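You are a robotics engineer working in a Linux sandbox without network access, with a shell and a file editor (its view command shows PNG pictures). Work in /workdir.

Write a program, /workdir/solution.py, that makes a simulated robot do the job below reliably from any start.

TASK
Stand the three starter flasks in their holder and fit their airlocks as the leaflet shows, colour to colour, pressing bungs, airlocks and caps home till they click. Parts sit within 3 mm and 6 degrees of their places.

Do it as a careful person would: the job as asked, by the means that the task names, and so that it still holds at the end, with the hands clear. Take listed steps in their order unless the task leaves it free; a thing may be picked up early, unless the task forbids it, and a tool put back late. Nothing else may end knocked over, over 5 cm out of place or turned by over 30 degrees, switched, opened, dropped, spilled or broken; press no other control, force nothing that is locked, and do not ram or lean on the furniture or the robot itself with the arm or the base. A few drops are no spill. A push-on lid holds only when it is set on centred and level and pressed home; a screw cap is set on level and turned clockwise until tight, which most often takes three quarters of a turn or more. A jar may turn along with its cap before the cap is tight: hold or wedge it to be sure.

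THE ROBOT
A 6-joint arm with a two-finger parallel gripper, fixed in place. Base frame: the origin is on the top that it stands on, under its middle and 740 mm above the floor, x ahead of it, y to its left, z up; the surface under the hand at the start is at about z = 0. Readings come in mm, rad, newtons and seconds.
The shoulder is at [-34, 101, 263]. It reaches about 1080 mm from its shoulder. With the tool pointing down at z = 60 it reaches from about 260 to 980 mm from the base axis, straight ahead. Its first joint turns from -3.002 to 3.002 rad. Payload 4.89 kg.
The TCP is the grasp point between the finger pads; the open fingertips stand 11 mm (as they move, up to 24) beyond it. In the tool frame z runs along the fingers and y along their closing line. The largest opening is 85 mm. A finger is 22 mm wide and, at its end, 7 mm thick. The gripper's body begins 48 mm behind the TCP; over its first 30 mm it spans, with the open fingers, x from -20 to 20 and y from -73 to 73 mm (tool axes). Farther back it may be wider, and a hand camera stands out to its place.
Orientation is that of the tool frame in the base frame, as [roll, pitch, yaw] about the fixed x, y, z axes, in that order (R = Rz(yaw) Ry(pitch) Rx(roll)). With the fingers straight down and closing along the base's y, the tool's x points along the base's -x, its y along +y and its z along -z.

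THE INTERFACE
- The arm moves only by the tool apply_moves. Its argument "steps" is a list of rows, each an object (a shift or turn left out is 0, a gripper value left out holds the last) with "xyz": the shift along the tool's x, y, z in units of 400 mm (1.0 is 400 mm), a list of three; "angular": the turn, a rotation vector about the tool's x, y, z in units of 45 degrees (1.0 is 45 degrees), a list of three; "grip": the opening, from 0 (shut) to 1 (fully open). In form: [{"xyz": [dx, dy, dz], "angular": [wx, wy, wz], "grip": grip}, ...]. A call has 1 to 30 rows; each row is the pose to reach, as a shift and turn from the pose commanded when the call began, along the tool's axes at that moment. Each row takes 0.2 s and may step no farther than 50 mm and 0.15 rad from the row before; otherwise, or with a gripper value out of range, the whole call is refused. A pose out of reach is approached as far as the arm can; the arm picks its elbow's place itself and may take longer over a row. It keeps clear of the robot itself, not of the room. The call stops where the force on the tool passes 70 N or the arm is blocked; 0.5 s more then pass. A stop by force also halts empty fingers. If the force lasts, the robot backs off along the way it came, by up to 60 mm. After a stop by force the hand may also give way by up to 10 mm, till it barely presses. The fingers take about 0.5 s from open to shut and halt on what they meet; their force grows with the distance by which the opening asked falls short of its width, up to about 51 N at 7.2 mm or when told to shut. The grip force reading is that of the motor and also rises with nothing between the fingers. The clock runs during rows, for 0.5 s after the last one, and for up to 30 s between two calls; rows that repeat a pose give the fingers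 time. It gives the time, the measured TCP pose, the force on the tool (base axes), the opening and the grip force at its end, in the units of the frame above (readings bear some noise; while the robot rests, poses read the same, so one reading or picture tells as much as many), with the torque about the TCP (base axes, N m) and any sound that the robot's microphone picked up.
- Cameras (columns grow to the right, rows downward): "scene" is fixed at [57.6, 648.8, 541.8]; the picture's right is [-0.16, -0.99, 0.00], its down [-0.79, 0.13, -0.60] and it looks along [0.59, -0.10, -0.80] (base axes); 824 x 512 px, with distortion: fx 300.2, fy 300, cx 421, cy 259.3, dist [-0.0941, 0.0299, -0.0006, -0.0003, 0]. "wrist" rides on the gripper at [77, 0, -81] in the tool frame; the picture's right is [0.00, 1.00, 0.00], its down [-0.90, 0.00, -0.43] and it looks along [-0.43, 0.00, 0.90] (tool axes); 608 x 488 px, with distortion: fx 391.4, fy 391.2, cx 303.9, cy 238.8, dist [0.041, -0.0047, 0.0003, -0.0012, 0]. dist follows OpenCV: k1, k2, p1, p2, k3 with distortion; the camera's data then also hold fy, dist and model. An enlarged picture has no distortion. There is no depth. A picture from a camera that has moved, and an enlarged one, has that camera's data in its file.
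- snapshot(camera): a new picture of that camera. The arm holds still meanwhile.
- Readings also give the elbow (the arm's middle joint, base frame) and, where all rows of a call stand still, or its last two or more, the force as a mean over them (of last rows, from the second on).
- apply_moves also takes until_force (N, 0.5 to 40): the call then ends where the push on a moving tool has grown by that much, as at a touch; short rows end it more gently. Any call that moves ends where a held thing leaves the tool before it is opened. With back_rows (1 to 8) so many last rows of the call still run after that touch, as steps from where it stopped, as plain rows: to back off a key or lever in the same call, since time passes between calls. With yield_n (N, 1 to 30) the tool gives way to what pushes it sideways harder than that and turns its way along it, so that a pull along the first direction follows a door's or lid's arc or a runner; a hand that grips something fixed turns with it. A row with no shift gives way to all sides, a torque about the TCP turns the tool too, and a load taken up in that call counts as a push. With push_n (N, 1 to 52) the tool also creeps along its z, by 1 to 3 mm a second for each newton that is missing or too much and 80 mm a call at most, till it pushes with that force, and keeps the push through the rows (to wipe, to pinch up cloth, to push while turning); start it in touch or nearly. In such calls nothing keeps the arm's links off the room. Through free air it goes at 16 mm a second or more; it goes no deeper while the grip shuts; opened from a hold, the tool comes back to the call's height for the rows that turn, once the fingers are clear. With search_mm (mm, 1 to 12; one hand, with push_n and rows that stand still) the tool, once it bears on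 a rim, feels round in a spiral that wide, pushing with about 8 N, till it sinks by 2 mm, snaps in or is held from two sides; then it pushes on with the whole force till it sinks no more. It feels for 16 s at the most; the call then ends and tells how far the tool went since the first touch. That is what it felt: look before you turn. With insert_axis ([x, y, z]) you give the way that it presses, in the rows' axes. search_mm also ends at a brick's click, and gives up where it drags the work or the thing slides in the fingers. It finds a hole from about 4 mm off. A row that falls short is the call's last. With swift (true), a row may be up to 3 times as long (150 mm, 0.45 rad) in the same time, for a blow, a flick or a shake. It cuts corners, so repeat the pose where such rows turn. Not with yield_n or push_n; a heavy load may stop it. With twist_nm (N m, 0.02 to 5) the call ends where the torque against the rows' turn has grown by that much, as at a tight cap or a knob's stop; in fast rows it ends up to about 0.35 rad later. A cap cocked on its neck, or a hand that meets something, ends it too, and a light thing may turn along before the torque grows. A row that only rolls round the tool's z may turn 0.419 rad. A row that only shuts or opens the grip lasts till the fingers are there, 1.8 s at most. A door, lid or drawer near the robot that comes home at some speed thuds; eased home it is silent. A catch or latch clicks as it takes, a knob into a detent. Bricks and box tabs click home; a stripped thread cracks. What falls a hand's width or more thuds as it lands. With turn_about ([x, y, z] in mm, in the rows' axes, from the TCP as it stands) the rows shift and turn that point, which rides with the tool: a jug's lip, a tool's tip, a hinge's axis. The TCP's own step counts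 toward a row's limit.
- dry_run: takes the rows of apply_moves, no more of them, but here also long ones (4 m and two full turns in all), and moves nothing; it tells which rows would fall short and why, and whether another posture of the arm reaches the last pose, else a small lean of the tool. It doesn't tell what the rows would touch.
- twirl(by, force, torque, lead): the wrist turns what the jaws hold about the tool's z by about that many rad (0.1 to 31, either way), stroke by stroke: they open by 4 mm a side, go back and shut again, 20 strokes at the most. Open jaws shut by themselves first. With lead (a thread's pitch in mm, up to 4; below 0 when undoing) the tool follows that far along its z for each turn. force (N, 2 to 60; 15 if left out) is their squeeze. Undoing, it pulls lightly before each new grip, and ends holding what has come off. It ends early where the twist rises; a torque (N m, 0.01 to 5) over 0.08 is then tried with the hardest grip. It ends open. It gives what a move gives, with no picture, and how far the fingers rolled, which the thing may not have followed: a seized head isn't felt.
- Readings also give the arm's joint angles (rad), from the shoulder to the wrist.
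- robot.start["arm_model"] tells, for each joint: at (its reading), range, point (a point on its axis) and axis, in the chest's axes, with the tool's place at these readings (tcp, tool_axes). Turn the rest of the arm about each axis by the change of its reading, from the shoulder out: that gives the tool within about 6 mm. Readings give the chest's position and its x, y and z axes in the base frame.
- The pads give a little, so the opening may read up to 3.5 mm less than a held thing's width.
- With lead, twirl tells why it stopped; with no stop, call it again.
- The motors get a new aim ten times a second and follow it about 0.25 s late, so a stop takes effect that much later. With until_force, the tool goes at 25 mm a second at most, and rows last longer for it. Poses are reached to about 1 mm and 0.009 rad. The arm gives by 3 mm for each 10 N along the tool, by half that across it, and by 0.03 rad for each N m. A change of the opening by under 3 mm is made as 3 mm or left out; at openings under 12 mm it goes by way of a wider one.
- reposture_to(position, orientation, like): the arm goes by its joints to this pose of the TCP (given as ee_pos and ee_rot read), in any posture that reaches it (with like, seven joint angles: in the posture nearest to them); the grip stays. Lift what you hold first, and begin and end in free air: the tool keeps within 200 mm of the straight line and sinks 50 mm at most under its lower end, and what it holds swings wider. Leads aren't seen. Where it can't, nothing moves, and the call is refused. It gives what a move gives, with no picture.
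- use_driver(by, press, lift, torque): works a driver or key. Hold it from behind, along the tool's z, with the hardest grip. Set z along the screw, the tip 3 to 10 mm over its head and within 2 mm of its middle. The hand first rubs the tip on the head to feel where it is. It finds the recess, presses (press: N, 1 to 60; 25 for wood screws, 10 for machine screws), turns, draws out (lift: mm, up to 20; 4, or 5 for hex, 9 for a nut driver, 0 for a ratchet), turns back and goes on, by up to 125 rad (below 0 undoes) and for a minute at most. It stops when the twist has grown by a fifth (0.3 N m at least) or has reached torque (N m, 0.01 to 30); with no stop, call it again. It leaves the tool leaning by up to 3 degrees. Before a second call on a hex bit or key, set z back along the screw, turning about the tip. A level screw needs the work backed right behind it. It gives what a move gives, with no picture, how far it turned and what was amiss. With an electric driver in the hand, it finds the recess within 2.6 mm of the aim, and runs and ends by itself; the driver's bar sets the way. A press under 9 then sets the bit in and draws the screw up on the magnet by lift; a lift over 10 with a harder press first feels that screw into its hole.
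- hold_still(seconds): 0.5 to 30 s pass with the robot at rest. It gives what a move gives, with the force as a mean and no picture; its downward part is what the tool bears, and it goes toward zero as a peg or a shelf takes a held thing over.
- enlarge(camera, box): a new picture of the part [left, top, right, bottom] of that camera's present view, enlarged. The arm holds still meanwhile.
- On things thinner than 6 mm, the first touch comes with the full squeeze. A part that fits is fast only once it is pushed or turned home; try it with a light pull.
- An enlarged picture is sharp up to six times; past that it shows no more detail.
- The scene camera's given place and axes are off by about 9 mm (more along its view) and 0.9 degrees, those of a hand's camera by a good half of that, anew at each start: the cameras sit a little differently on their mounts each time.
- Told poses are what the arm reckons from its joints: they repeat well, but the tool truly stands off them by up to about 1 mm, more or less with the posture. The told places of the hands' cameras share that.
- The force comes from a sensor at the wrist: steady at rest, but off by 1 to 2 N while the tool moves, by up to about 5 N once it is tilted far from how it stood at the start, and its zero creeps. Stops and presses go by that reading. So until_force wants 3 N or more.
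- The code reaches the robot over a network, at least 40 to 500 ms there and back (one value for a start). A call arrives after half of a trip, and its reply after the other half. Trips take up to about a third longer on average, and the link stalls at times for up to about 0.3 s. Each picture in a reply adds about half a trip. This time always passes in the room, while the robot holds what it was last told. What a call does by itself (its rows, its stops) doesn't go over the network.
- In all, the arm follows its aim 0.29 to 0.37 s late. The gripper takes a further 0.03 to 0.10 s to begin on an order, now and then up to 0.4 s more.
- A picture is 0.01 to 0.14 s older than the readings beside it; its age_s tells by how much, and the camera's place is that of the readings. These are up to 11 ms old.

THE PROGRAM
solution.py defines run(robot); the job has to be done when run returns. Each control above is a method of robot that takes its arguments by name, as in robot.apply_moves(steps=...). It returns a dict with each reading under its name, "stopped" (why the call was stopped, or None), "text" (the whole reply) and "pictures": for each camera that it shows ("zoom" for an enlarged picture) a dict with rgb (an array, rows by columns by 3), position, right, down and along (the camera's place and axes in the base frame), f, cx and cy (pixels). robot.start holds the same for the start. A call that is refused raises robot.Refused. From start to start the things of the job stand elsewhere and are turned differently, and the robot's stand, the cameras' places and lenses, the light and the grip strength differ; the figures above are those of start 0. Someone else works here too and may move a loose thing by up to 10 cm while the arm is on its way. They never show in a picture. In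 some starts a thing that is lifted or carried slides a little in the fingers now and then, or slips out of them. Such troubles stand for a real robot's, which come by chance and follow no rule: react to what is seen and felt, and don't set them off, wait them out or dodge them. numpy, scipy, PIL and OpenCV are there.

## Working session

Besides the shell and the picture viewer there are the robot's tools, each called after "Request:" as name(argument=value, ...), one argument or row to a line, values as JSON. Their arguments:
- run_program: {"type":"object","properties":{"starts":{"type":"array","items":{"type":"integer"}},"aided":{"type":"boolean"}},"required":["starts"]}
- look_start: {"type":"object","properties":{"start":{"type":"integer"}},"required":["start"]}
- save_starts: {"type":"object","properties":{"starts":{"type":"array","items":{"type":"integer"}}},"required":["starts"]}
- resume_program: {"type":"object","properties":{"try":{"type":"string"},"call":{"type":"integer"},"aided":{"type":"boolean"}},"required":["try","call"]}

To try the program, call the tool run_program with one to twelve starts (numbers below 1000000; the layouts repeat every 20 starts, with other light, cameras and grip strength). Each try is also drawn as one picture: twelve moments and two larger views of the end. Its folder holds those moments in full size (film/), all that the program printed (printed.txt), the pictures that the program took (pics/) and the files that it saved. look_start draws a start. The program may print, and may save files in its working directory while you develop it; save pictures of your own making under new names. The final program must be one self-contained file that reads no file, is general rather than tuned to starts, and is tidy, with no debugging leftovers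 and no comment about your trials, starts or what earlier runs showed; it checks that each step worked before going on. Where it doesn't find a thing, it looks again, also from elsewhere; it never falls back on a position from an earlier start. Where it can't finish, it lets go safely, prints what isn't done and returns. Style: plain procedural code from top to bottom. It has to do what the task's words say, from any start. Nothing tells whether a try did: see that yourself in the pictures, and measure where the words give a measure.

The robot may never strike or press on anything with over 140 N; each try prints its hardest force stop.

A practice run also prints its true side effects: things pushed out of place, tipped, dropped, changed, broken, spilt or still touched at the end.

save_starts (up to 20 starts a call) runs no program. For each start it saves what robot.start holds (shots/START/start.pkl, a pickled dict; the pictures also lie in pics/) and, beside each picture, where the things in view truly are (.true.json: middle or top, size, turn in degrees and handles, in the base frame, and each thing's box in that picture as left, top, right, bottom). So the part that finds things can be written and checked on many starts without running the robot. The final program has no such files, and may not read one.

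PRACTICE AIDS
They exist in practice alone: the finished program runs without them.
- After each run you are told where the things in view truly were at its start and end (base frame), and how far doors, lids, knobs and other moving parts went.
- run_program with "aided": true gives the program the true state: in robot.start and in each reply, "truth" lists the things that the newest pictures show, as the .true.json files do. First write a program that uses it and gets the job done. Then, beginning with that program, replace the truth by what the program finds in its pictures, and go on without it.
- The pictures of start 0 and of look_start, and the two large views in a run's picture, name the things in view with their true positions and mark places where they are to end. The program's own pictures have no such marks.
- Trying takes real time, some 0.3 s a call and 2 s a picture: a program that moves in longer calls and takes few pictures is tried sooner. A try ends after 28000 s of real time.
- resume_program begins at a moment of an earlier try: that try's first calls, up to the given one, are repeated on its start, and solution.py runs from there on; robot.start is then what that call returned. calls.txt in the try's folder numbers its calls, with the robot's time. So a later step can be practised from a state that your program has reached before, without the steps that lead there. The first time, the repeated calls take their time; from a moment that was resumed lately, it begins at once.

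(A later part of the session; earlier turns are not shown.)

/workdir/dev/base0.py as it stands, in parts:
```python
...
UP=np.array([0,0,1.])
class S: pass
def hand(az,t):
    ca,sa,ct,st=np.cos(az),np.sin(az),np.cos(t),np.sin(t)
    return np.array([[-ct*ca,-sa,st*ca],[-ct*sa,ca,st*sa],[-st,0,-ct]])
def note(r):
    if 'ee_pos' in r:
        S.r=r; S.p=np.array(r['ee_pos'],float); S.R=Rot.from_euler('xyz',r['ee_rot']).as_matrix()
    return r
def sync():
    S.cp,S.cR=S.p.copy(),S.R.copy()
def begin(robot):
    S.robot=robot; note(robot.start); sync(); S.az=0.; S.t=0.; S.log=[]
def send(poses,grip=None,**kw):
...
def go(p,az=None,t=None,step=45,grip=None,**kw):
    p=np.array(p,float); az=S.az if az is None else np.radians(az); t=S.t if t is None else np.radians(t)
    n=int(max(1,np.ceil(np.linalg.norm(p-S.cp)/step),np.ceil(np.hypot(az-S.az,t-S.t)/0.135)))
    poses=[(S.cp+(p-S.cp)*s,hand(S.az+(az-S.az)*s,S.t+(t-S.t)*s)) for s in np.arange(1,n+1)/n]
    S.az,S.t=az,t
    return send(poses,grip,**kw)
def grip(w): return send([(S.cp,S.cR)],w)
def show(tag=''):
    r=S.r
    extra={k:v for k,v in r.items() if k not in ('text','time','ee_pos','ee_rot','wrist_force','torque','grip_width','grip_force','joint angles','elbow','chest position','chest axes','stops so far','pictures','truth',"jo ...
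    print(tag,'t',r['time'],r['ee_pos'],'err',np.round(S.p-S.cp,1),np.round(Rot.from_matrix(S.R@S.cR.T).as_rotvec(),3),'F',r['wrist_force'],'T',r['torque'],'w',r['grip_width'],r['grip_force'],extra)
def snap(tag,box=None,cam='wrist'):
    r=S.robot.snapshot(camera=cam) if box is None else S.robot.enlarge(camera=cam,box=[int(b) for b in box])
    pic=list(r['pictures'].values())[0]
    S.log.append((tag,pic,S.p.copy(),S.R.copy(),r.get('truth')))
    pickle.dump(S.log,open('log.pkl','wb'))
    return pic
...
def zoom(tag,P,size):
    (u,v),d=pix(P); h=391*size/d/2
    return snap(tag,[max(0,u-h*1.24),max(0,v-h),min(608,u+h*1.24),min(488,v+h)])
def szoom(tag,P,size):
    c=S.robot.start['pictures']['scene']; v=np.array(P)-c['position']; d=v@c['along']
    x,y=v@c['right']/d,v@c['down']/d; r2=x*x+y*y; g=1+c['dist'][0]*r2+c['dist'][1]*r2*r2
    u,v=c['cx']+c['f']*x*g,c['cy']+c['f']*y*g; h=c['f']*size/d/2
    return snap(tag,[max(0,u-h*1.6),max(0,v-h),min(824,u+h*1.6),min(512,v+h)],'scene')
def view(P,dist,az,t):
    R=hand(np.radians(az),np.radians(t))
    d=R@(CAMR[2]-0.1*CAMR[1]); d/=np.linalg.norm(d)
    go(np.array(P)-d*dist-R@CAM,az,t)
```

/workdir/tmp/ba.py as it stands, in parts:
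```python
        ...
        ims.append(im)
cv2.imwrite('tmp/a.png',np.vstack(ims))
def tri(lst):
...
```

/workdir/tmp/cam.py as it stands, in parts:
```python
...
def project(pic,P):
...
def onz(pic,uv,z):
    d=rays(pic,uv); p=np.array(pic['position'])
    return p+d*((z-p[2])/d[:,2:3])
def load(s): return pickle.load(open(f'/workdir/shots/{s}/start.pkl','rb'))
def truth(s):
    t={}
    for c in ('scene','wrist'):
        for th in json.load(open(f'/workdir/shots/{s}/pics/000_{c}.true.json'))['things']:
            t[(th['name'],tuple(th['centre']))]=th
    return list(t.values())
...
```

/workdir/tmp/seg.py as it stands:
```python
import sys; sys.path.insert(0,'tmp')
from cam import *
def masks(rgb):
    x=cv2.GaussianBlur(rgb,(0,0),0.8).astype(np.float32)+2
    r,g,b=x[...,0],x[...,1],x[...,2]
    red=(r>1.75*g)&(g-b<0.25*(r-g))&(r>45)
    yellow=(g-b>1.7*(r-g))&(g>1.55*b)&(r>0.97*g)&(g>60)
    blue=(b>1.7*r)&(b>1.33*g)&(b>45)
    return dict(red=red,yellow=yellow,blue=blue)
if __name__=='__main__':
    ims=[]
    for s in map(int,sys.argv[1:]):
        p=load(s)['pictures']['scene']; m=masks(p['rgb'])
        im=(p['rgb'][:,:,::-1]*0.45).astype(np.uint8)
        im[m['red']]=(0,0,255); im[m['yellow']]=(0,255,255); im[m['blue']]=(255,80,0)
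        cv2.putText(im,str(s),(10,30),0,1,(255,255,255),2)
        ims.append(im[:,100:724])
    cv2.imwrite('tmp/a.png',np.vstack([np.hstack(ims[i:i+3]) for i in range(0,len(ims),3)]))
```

View /workdir/runs/008_start8/film.png

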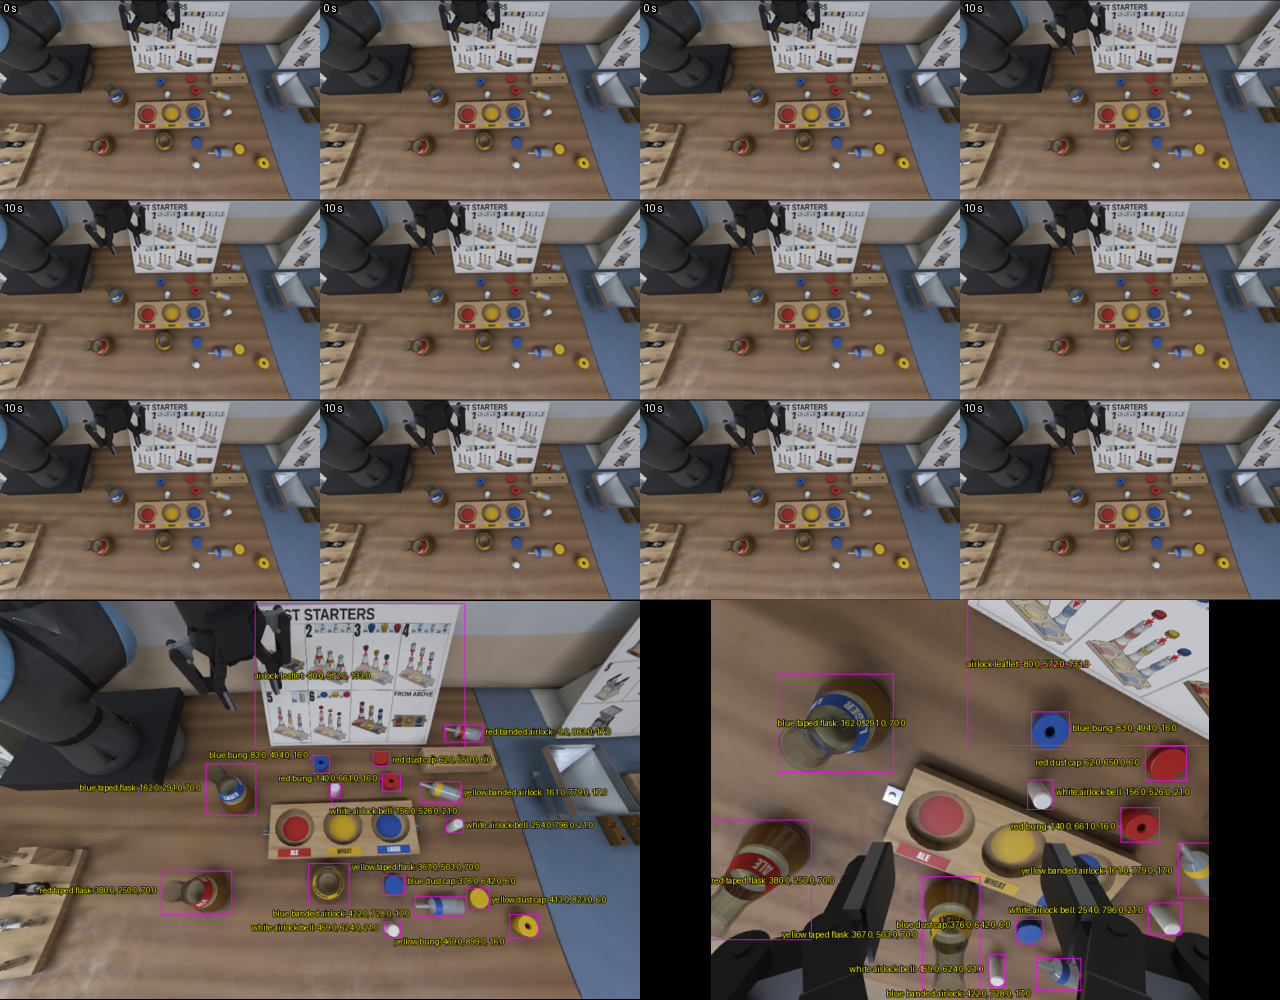

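```bash
cd /workdir && cat > tmp/room.py <<'EOF'
import sys; sys.path.insert(0,'tmp')
from cam import *
from seg import masks
np.set_printoptions(precision=0,suppress=True,linewidth=200)
def holder(p):
    g=np.stack(np.meshgrid(np.arange(-300,1200,4.),np.arange(-900,1100,4.),indexing='ij'),-1)
    uv=project(p,np.c_[g.reshape(-1,2),np.full(g.size//2,10.)]).reshape(*g.shape).astype(np.float32)
    m=masks(p['rgb']); k=np.hypot(*np.mgrid[-10:11,-10:11])*4
    ker=((k<28)/(k<28).sum()-((k>32)&(k<42))/((k>32)&(k<42)).sum()).astype(np.float32)
    D=[cv2.filter2D(cv2.remap(m[c].astype(np.float32),uv[...,0],uv[...,1],1),-1,ker) for c in ('red','yellow','blue')]
    best=(0,)
    for a in np.radians(np.arange(0,360,1.5)):
        d=107/4*np.array([np.cos(a),np.sin(a)])
        sh=lambda I,d: cv2.warpAffine(I,np.array([[1,0,d[1]],[0,1,d[0]]]),I.shape[::-1])
        s=sh(D[0],d)+D[1]+sh(D[2],-d); i=np.unravel_index(s.argmax(),s.shape)
        if s[i]>best[0]: best=(s[i],g[i],a)
    return best
H={}
for s in range(20):
    r=[holder(load(k)['pictures']['scene']) for k in (s,s+20,s+40) if k!=59]
    c=np.mean([x[1] for x in r],0); a=np.angle(np.sum([np.exp(1j*x[2]) for x in r])); H[s]=(c,a)
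    T=sum([truth(k) for k in (s,s+20,s+40)],[])
    q=np.round(a/(np.pi/2))*np.pi/2; e=np.array([[np.cos(q),np.sin(q)],[-np.sin(q),np.cos(q)]])
    get=lambda n:[ (e@(np.array(t['centre'][:2])-c),round((t['yaw']-np.degrees(q)+90)%180-90)) for t in T if n in t['name']][:1]
    P=np.array([e@(np.array(t['centre'][:2])-c) for t in T if any(k in t['name'] for k in ('red','yellow','blue','bell'))])
    print(s,[round(float(x[0]),1) for x in r],c,round(np.degrees(a)),'base',e@-c,'leaf',get('airlock leaflet'),'stand',get('stand'),'hop',get('hopper'),P.min(0),P.max(0))
pickle.dump(H,open('tmp/holders.pkl','wb'))
EOF
python3 tmp/room.py
```

```text
0 [2.3, 2.3, 2.4] [188. 492.] 90 base [-492.  188.] leaf [] stand [] hop [] [-258. -170.] [392. 161.]
1 [2.5, 2.9, 2.8] [ 757. -249.] 180 base [ 757. -249.] leaf [] stand [] hop [(array([542.,  73.]), -90)] [-336. -228.] [360. 277.]
2 [2.1, 2.0, 2.1] [ 435. -147.] -1 base [-435.  147.] leaf [(array([ -6., 345.]), -1)] stand [] hop [] [-310. -188.] [408. 252.]
3 [2.2, 2.2, 2.0] [189. 492.] 90 base [-492.  189.] leaf [] stand [(array([303., 161.]), 0)] hop [] [-272. -179.] [387. 349.]
4 [2.2, 1.6, 1.9] [ 721. -199.] 174 base [ 721. -199.] leaf [] stand [] hop [(array([506., 123.]), -90)] [-288. -129.] [349. 374.]
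5 [2.8, 2.9, 2.9] [143. 547.] 90 base [-547.  143.] leaf [(array([-26., 338.]), 0)] stand [(array([298., 165.]), 0)] hop [] [-285. -159.] [370. 337.]
6 [2.3, 2.0, 2.3] [148. 540.] 90 base [-540.  148.] leaf [(array([-15., 341.]), 0)] stand [] hop [] [-334. -185.] [333. 248.]
7 [2.9, 2.8, 2.8] [141. 551.] 90 base [-551.  141.] leaf [(array([-115.,  323.]), 0)] stand [] hop [] [-259. -176.] [429. 340.]
8 [2.8, 2.7, 2.7] [240. 543.] 90 base [-543.  240.] leaf [(array([ 29., 320.]), -1)] stand [] hop [] [-293. -229.] [356. 251.]
9 [2.3, 2.7, 2.7] [ 845. -273.] 180 base [ 845. -273.] leaf [] stand [(array([290., 149.]), 0)] hop [] [-224. -220.] [361. 325.]
10 [2.9, 2.9, 2.9] [139. 544.] 90 base [-544.  139.] leaf [(array([-71., 330.]), -2)] stand [] hop [] [-367. -269.] [429. 197.]
11 [2.4, 2.5, 2.6] [243. 533.] 90 base [-533.  243.] leaf [(array([  9., 329.]), -2)] stand [] hop [] [-252. -248.] [409. 152.]
12 [2.8, 2.8, 2.9] [ 260. -348.] -90 base [-348. -260.] leaf [(array([-57., 332.]), 2)] stand [] hop [] [-219. -167.] [407. 296.]
13 [2.7, 2.7, 2.6] [ 495. -189.] 0 base [-495.  189.] leaf [(array([ -8., 318.]), -4)] stand [] hop [] [-246. -220.] [366. 248.]
14 [2.1, 2.2, 2.1] [132. 539.] 90 base [-539.  132.] leaf [(array([-46., 311.]), 5)] stand [] hop [] [-303. -243.] [395. 280.]
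15 [2.0, 2.2, 2.1] [247. 541.] 90 base [-541.  247.] leaf [(array([-21., 323.]), -4)] stand [] hop [] [-372. -200.] [421. 280.]
16 [2.9, 2.9, 2.9] [200. 533.] 90 base [-533.  200.] leaf [(array([-26., 344.]), 2)] stand [] hop [] [-281. -210.] [410. 186.]
17 [2.8, 2.8, 2.8] [140. 552.] 90 base [-552.  140.] leaf [] stand [] hop [] [-327. -245.] [380. 341.]
18 [2.9, 2.7, 2.9] [152. 489.] 90 base [-489.  152.] leaf [(array([-40., 338.]), -2)] stand [(array([255., 159.]), -5)] hop [] [-317. -211.] [388. 316.]
19 [2.2, 2.0] [188. 538.] 91 base [-538.  188.] leaf [(array([-74., 317.]), 0)] stand [] hop [] [-333. -246.] [395. 342.]
```

```bash
cd /workdir && cat > tmp/rect.py <<'EOF'
import sys; sys.path.insert(0,'tmp')
from cam import *
H=pickle.load(open('tmp/holders.pkl','rb'))
ims=[]
for s in (2,5,6,7,8,11,12,13,14,15,18,50,41,44,39,36):
    c,a=H[s%20]; a=np.round(a/(np.pi/2))*np.pi/2; e=np.array([np.cos(a),np.sin(a),0]); f=np.array([-e[1],e[0],0])
    p=load(s)['pictures']['scene']
    g=np.stack(np.meshgrid(np.arange(-750,750,3.2),np.arange(600,-500,-3.2)),-1)
    P=np.r_[c,0]+g[...,:1]*e+g[...,1:]*f
    uv=project(p,P.reshape(-1,3)).reshape(*g.shape).astype(np.float32)
    im=cv2.remap(p['rgb'][:,:,::-1],uv[...,0],uv[...,1],cv2.INTER_LINEAR)
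    for y in (450,400,-300): cv2.line(im,(0,int((600-y)/3.2)),(500,int((600-y)/3.2)),(0,255,0),1)
    for x in (-500,400,500): cv2.line(im,(int((750+x)/3.2),0),(int((750+x)/3.2),400),(0,255,0),1)
    cv2.putText(im,str(s),(3,25),0,.8,(255,0,255),2); ims.append(im)
cv2.imwrite('tmp/a.png',np.vstack([np.hstack(ims[i:i+4]) for i in range(0,16,4)]))
EOF
python3 tmp/rect.py
```

```text
(no output)
```

View /workdir/tmp/a.png

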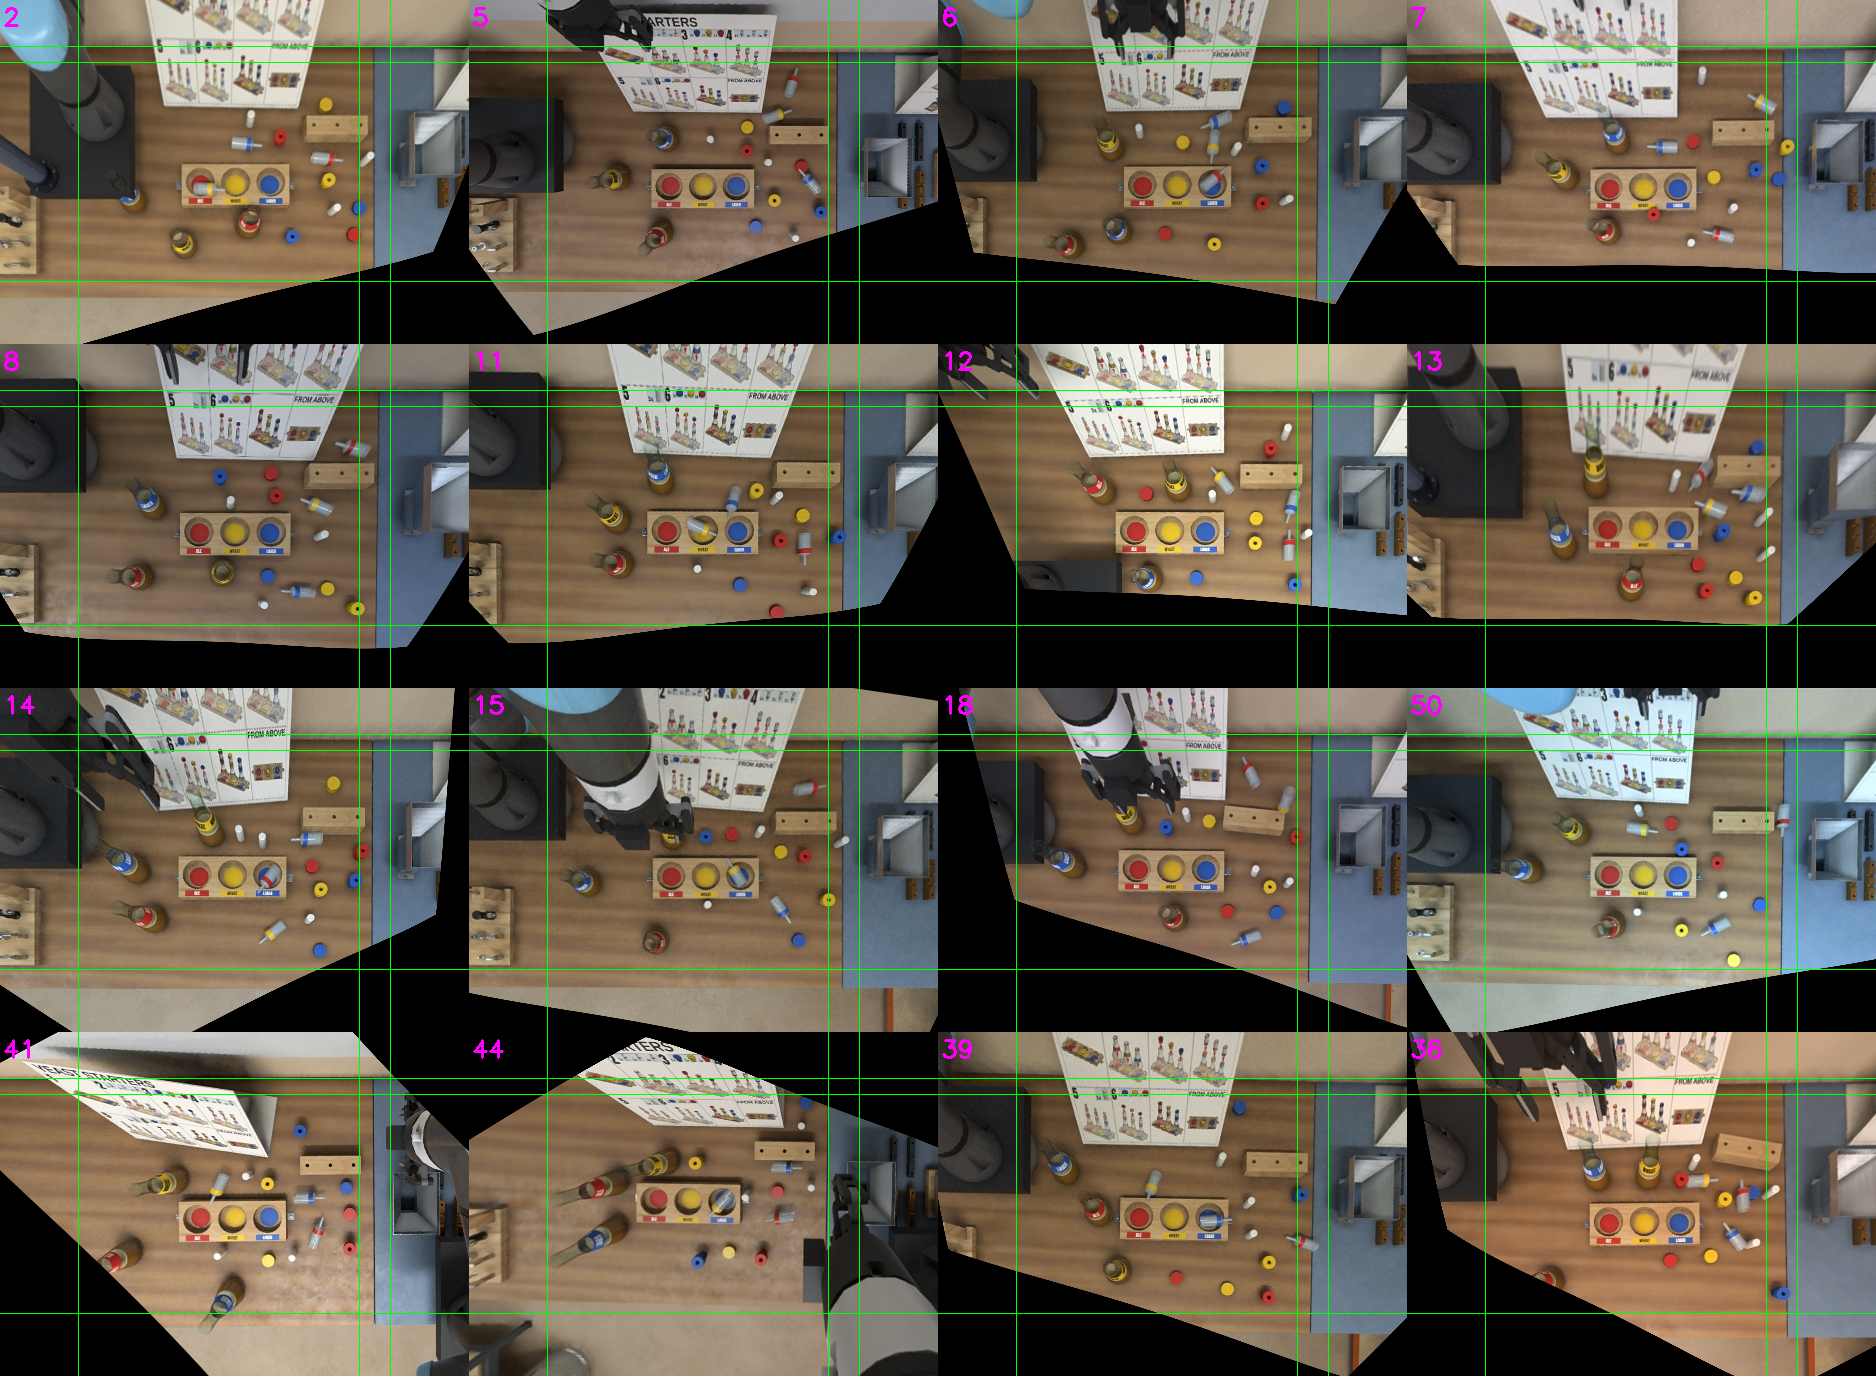

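```bash
cd /workdir && cat > tmp/plate.py <<'EOF'
import sys; sys.path.insert(0,'tmp')
from cam import *
np.set_printoptions(precision=0,suppress=True,linewidth=200)
for s,uv in ((13,[(130,322),(279,323),(319,226),(214,228)]),(2,[(218,264),(340,300),(386,178)]),(8,[(237,114),(210,229)]),(5,[(214,173),(156,292)]),(12,[(208,441)])):
    p=load(s)['pictures']['scene']; print(s,onz(p,uv,100).tolist() and onz(p,uv,100))
ims=[]
for s in (22,33,54,29,24,32,52,4,38):
    im=load(s)['pictures']['scene']['rgb'][:,:,::-1].copy(); p=load(s)['pictures']['scene']
    im=np.clip(255*(im/255.)**.7,0,255).astype(np.uint8)
    def line(a,b,c=(0,255,0)):
        P=np.array(a)+np.linspace(0,1,40)[:,None]*(np.array(b)-a)
        for u in project(p,P): 
            if np.abs(u).max()<2000: cv2.circle(im,tuple(u.round().astype(int)),1,c,-1)
    C=[(-70,-230,100),(150,-230,100),(150,110,100),(-70,110,100)]
    for i in range(4): line(C[i],C[i-1])
    line((-20,-190,100),(-20,-500,800),(255,0,255))
    ims.append(cv2.resize(im,(618,384)))
cv2.imwrite('tmp/a.png',np.vstack([np.hstack(ims[i:i+3]) for i in range(0,9,3)]))
EOF
python3 tmp/plate.py
```

```text
13 [[-129. -201.  100.]
 [ 155. -202.  100.]
 [ 151.  145.  100.]
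 [-130.  144.  100.]]
2 [[-128. -204.  100.]
 [ 162. -217.  100.]
 [ 142.  140.  100.]]
8 [[-120.  136.  100.]
 [ 151.  146.  100.]]
5 [[-117.  161.  100.]
 [ 133.  162.  100.]]
12 [[ 149. -221.  100.]]
```

View /workdir/tmp/a.png

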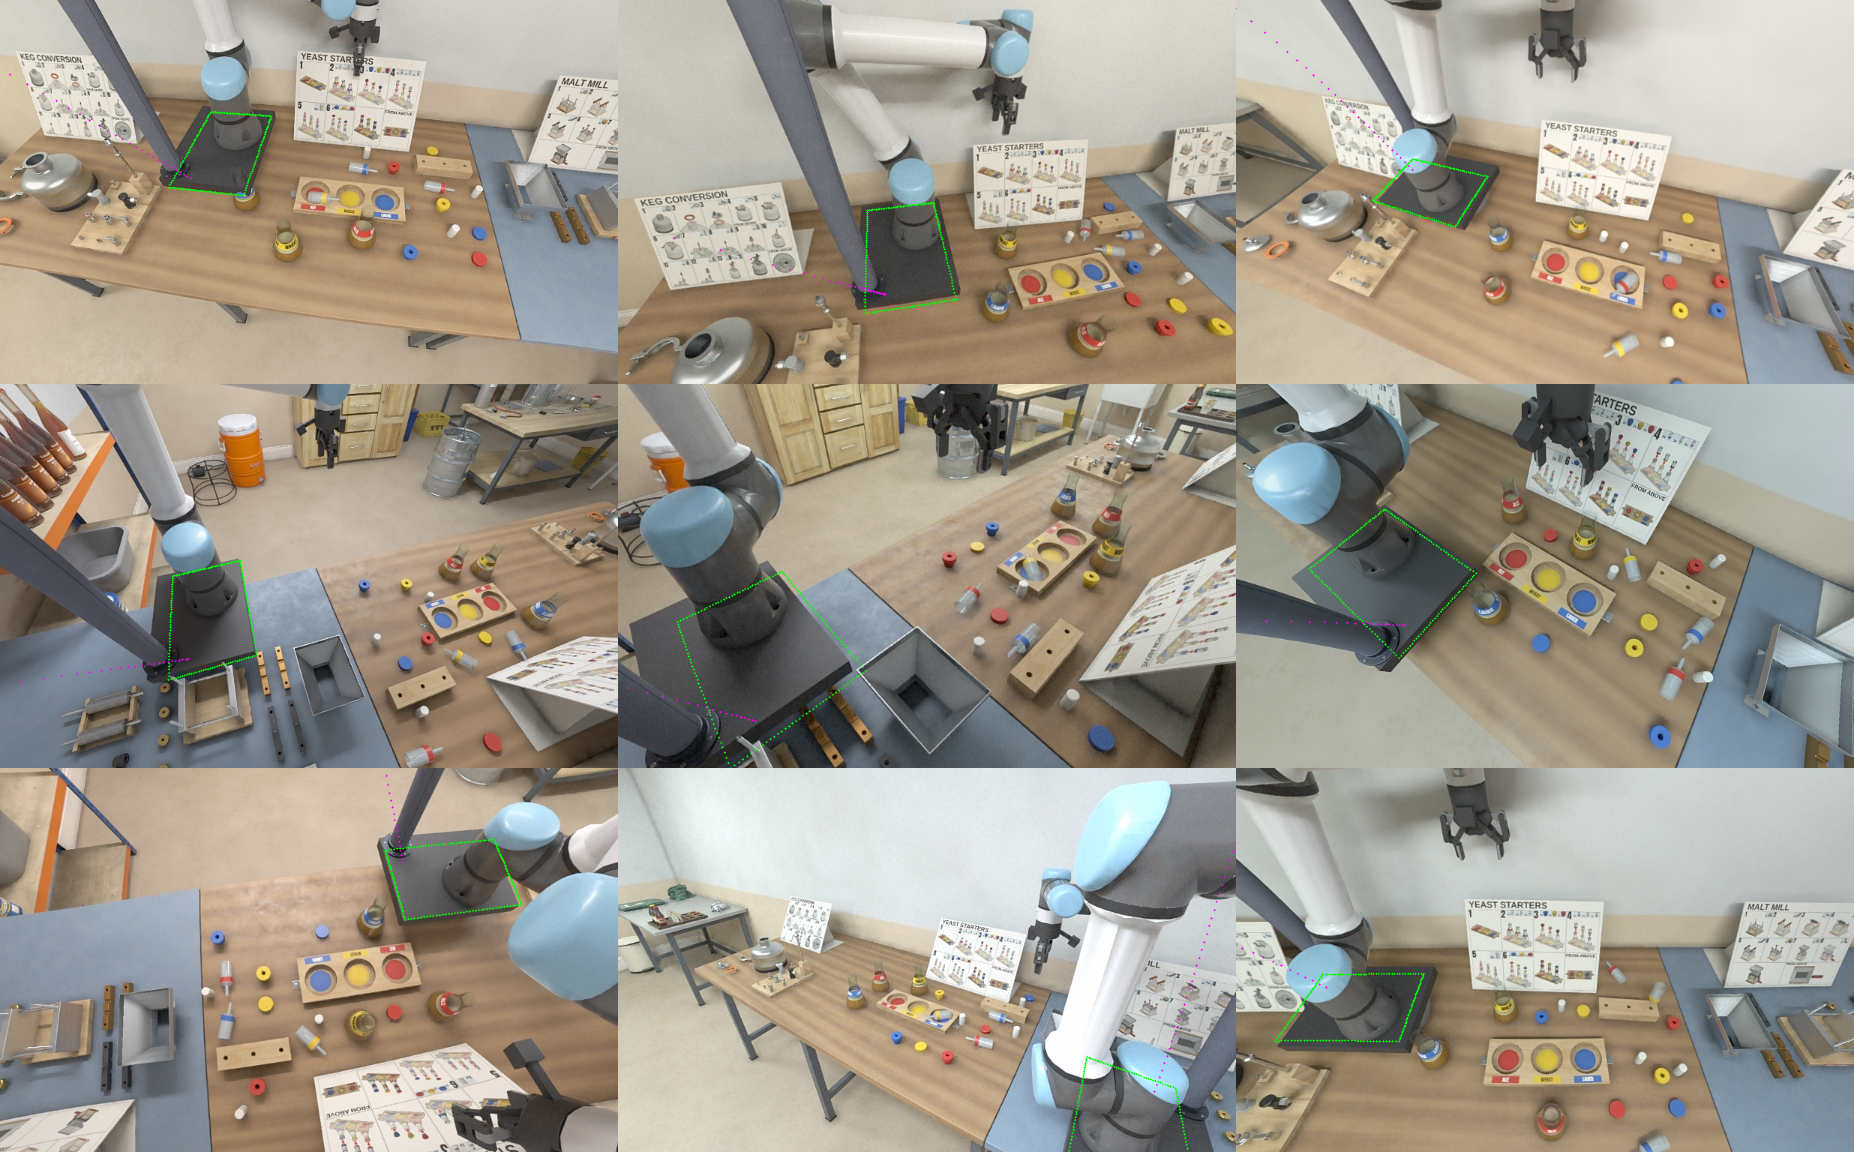

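```bash
cd /workdir && cat > dev/e2.py <<'EOF'
def tr(name):
    t=S.log[-1][4] or []
    print('   truth',[(x['name'],x['centre'],x['tilt']) for x in t if name in x['name']])
def run(robot):
    begin(robot)
    B=np.array([243.35,539.8,0])
    go([367,503,250],90,0,grip=60); snap('flask before'); go([367,503,134]); grip(0); show('flask grasp')
    go([367,503,200]); note(robot.hold_still(seconds=0.6)); show('lifted'); snap('held flask'); tr('yellow taped')
    go(B+[0,0,200]); go(B+[0,0,168],90); show(); snap('over pocket')
    go(B+[0,0,128],step=5,until_force=6); show('flask down')
    grip(60); go(B+[0,0,240]); sync(); show(); snap('flask placed'); tr('yellow taped')
    R=hand(np.radians(65),np.radians(22)); o=-R[:,2]*17.5+[0,0,30.5]; G=np.array([469,899,0])+o
    go([400,760,240],65,22,grip=56); go(G-R[:,2]*100); snap('bung before'); go(G); grip(0); show('bung grasp')
    go(G+[-10,-20,80]); snap('held bung'); go([400,760,240]); go(B+o+[0,0,200]); go(B+o+[0,0,158]); show(); snap('bung over'); tr('yellow bung')
    go(B+o+[0,0,120],step=4,until_force=4); show('bung touch')
    for f in (10,20,30,45):
        send([(S.cp,S.cR)]*5,push_n=f,insert_axis=(S.cR.T@-UP).tolist()); show('push %d'%f); sync()
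    snap('bung in'); tr('yellow')
    grip(56); show(); sync(); go(B+[0,0,280],65,0); sync(); snap('bung done'); tr('yellow')
    a=np.array([.326,.946,0]); G=np.array([161,779,17])+19*a
    R=hand(np.radians(71),np.radians(-15)); P=G-R[:,2]*10.5
    go(P+[0,-20,230],71,0,grip=52); go(P-R[:,2]*90,71,-15); snap('air before'); go(P); show(); grip(0); show('air grasp')
    go(P+[0,0,90]); snap('held air'); tr('yellow banded'); go([200,720,320],90,20)
    R=hand(np.radians(110),np.radians(75)); P=B-R[:,2]*10.5
    go(P+[0,0,320],110,75); go(P+[0,0,236]); show(); snap('air over'); tr('yellow'); szoom('air over',B+[0,0,180],160)
    go(P+[0,0,185],step=4,until_force=4); show('air touch'); snap('touch')
    for f in (10,20,30,45):
        send([(S.cp,S.cR)]*5,push_n=f,insert_axis=(S.cR.T@-UP).tolist()); show('push %d'%f); sync()
    snap('air in'); tr('yellow')
    grip(60); show(); sync(); go(S.p+[0,0,110]); sync(); go(B+[0,0,330],90,0); snap('air done'); tr('yellow')
    go([459,624,300],90,0,grip=40); go([459,624,57]); grip(0); show('bell grasp')
    go([459,624,290]); snap('held bell'); go(B+[0,0,290]); snap('bell over')
    go(B+[0,0,240],step=5,until_force=3); show('bell down'); snap('bell down')
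    go(S.p+[0,0,1.5]); grip(34); show(); go(B+[0,0,290]); snap('bell done'); tr('bell')
    go([400,760,280],20,0,grip=58); go([413,823,120]); go([413,823,24.5]); grip(0); show('cap grasp')
    go([413,823,120]); go([400,760,270]); snap('held cap'); go(B+[0,0,262],60); snap('cap over')
    go(B+[0,0,228],step=4,until_force=4); show('cap touch')
    for f in (10,20,30,45):
        send([(S.cp,S.cR)]*5,push_n=f); show('push %d'%f); sync()
    grip(58); sync(); go(B+[0,0,330]); snap('cap done'); tr('yellow')
    go([400,450,400],120,0)
    for az,t,d in ((135,50,330),(170,35,330)):
        view(B+[0,0,125],d,az,t); show(); zoom('side',B+[0,0,125],250)
    zoom('top',B+[0,0,185],110)
EOF
cat dev/base0.py dev/e2.py > solution.py
```

```text
(no output)
```

Request:
run_program(
  starts=[8],
  aided=true,
)

```text
start 8: the program crashed; ended at 46 s after 33 calls; force stops 0; side effects: none; picture: runs/009_start8/film.png
truly, at the start (base frame, mm): red taped flask middle [380.0, 250.0, 70.0], turned 128.0 degrees; white airlock bell middle [459.0, 624.0, 21.0], turned -138.0 degrees; yellow taped flask middle [367.0, 503.0, 70.0], turned -70.0 degrees; white airlock bell middle [254.0, 796.0, 21.0], turned -71.0 degrees; blue taped flask middle [162.0, 291.0, 70.0], turned 110.0 degrees; white airlock bell middle [156.0, 526.0, 21.0], turned -86.0 degrees; red bung middle [140.0, 661.0, 16.0], turned 129.0 degrees; red banded airlock middle [-9.0, 883.0, 17.0], turned 166.0 degrees; red dust cap middle [62.0, 650.0, 6.0], turned 88.0 degrees; yellow bung middle [469.0, 899.0, 16.0], turned 46.0 degrees; yellow banded airlock middle [161.0, 779.0, 17.0], turned 161.0 degrees; yellow dust cap middle [413.0, 823.0, 6.0], turned -69.0 degrees; blue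 bung middle [83.0, 494.0, 16.0], turned -35.0 degrees; blue banded airlock middle [422.0, 728.0, 17.0], turned -93.0 degrees; blue dust cap middle [376.0, 642.0, 6.0], turned 82.0 degrees; airlock leaflet middle [-80.0, 572.0, 133.0], turned 89.0 degrees
truly, at the end (base frame, mm): red taped flask middle [380.0, 250.0, 70.0], turned 128.0 degrees; white airlock bell middle [459.0, 624.0, 21.0], turned -138.0 degrees; yellow taped flask middle [245.0, 541.0, 82.0], turned -71.0 degrees; white airlock bell middle [254.0, 796.0, 21.0], turned -71.0 degrees; blue taped flask middle [162.0, 291.0, 70.0], turned 110.0 degrees; white airlock bell middle [156.0, 526.0, 21.0], turned -86.0 degrees; red bung middle [140.0, 661.0, 16.0], turned 129.0 degrees; red banded airlock middle [-9.0, 883.0, 17.0], turned 166.0 degrees; red dust cap middle [62.0, 650.0, 6.0], turned 88.0 degrees; yellow bung middle [246.0, 542.0, 148.0], turned 49.0 degrees; yellow banded airlock middle [161.0, 779.0, 17.0], turned 161.0 degrees; yellow dust cap middle [413.0, 823.0, 6.0], turned -69.0 degrees; blue banded airlock middle [422.0, 728.0, 17.0], turned -93.0 degrees; blue dust cap middle [376.0, 642.0, 6.0], turned 82.0 degrees; airlock leaflet middle [-80.0, 572.0, 133.0], turned 89.0 degrees; airlock stand middle [78.0, 845.0, 18.0], turned 90.0 degrees
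5] F [0.3, -1.0, 2.1] T [0.04, 0.07, 0.05] w 29.9 48.2 {'mean force': [0.43, -0.78, 1.31]}
 t 33.4 [241.2, 534.0, 204.3] err [ 0.6  0.1 -0.4] [ 0.001 -0.002  0.005] F [0.8, -0.1, 0.4] T [-0.03, 0.1, 0.06] w 34.8 48.8 {}
   truth [('yellow bung', [244.0, 540.0, 173.0], 1)]
bung touch t 36.3 [241.3, 534.2, 180.7] err [0. 0. 0.] [0. 0. 0.] F [0.2, -0.2, 1.2] T [0.01, 0.03, 0.03] w 37.7 47.4 {'stopped': "stopped in row 9: the force on the tool changed by as much as was asked; the commanded pose now lies on the row's line, as far along as the tool got"}
push 10 t 38.1 [241.0, 534.5, 180.5] err [-0.3  0.3 -0.2] [0.004 0.001 0.001] F [0.6, -1.2, 9.6] T [0.03, 0.14, 0.05] w 37.7 47.7 {'mean force': [0.56, -1.22, 8.28]}
push 20 t 40.0 [241.2, 534.3, 180.4] err [ 0.2 -0.2 -0.1] [ 0.005 -0.003 -0.   ] F [-0.4, -0.4, 19.2] T [0.02, 0.18, 0.06] w 37.7 48.1 {'mean force': [-0.39, -0.74, 17.87]}
push 30 t 41.9 [241.8, 535.4, 179.6] err [ 0.6  1.1 -0.8] [ 0.007 -0.009 -0.   ] F [0.9, -1.4, 30.0] T [0.12, -0.04, 0.03] w 37.7 47.9 {'mean force': [0.56, -1.77, 27.21]}
push 45 t 43.8 [243.0, 535.7, 176.7] err [ 1.2  0.3 -2.9] [ 0.009 -0.004 -0.004] F [1.9, -1.4, 41.7] T [0.2, -0.07, -0.05] w 37.7 47.8 {'mean force': [1.45, -1.46, 38.93], 'heard': 'snap'}
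   truth [('yellow taped flask', [245.0, 541.0, 82.0], 1), ('yellow bung', [246.0, 542.0, 148.0], 1), ('yellow banded airlock', [161.0, 779.0, 17.0], 90), ('yellow dust cap', [413.0, 823.0, 6.0], 0)]
 t 46.0 [243.0, 535.7, 176.7] err [0. 0. 0.] [-0.001  0.001  0.   ] F [0.2, -0.3, 0.4] T [0.01, 0.02, 0.03] w 56.7 0.1 {'mean force': [0.1, -0.33, 0.46]}
Traceback (most recent call last):
  File "solution.py", line 80, in run
    grip(56); show(); sync(); go(B+[0,0,280],65,0); sync(); snap('bung done'); tr('yellow')
                              ~~^^^^^^^^^^^^^^^^^^
  File "solution.py", line 34, in go
    return send(poses,grip,**kw)
  File "solution.py", line 24, in send
    r=note(S.robot.apply_moves(steps=rows,**kw))
           ~~~~~~~~~~~~~~~~~~~^^^^^^^^^^^^^^^^^
Refused: row 1 steps farther than a row can; nothing moved
```

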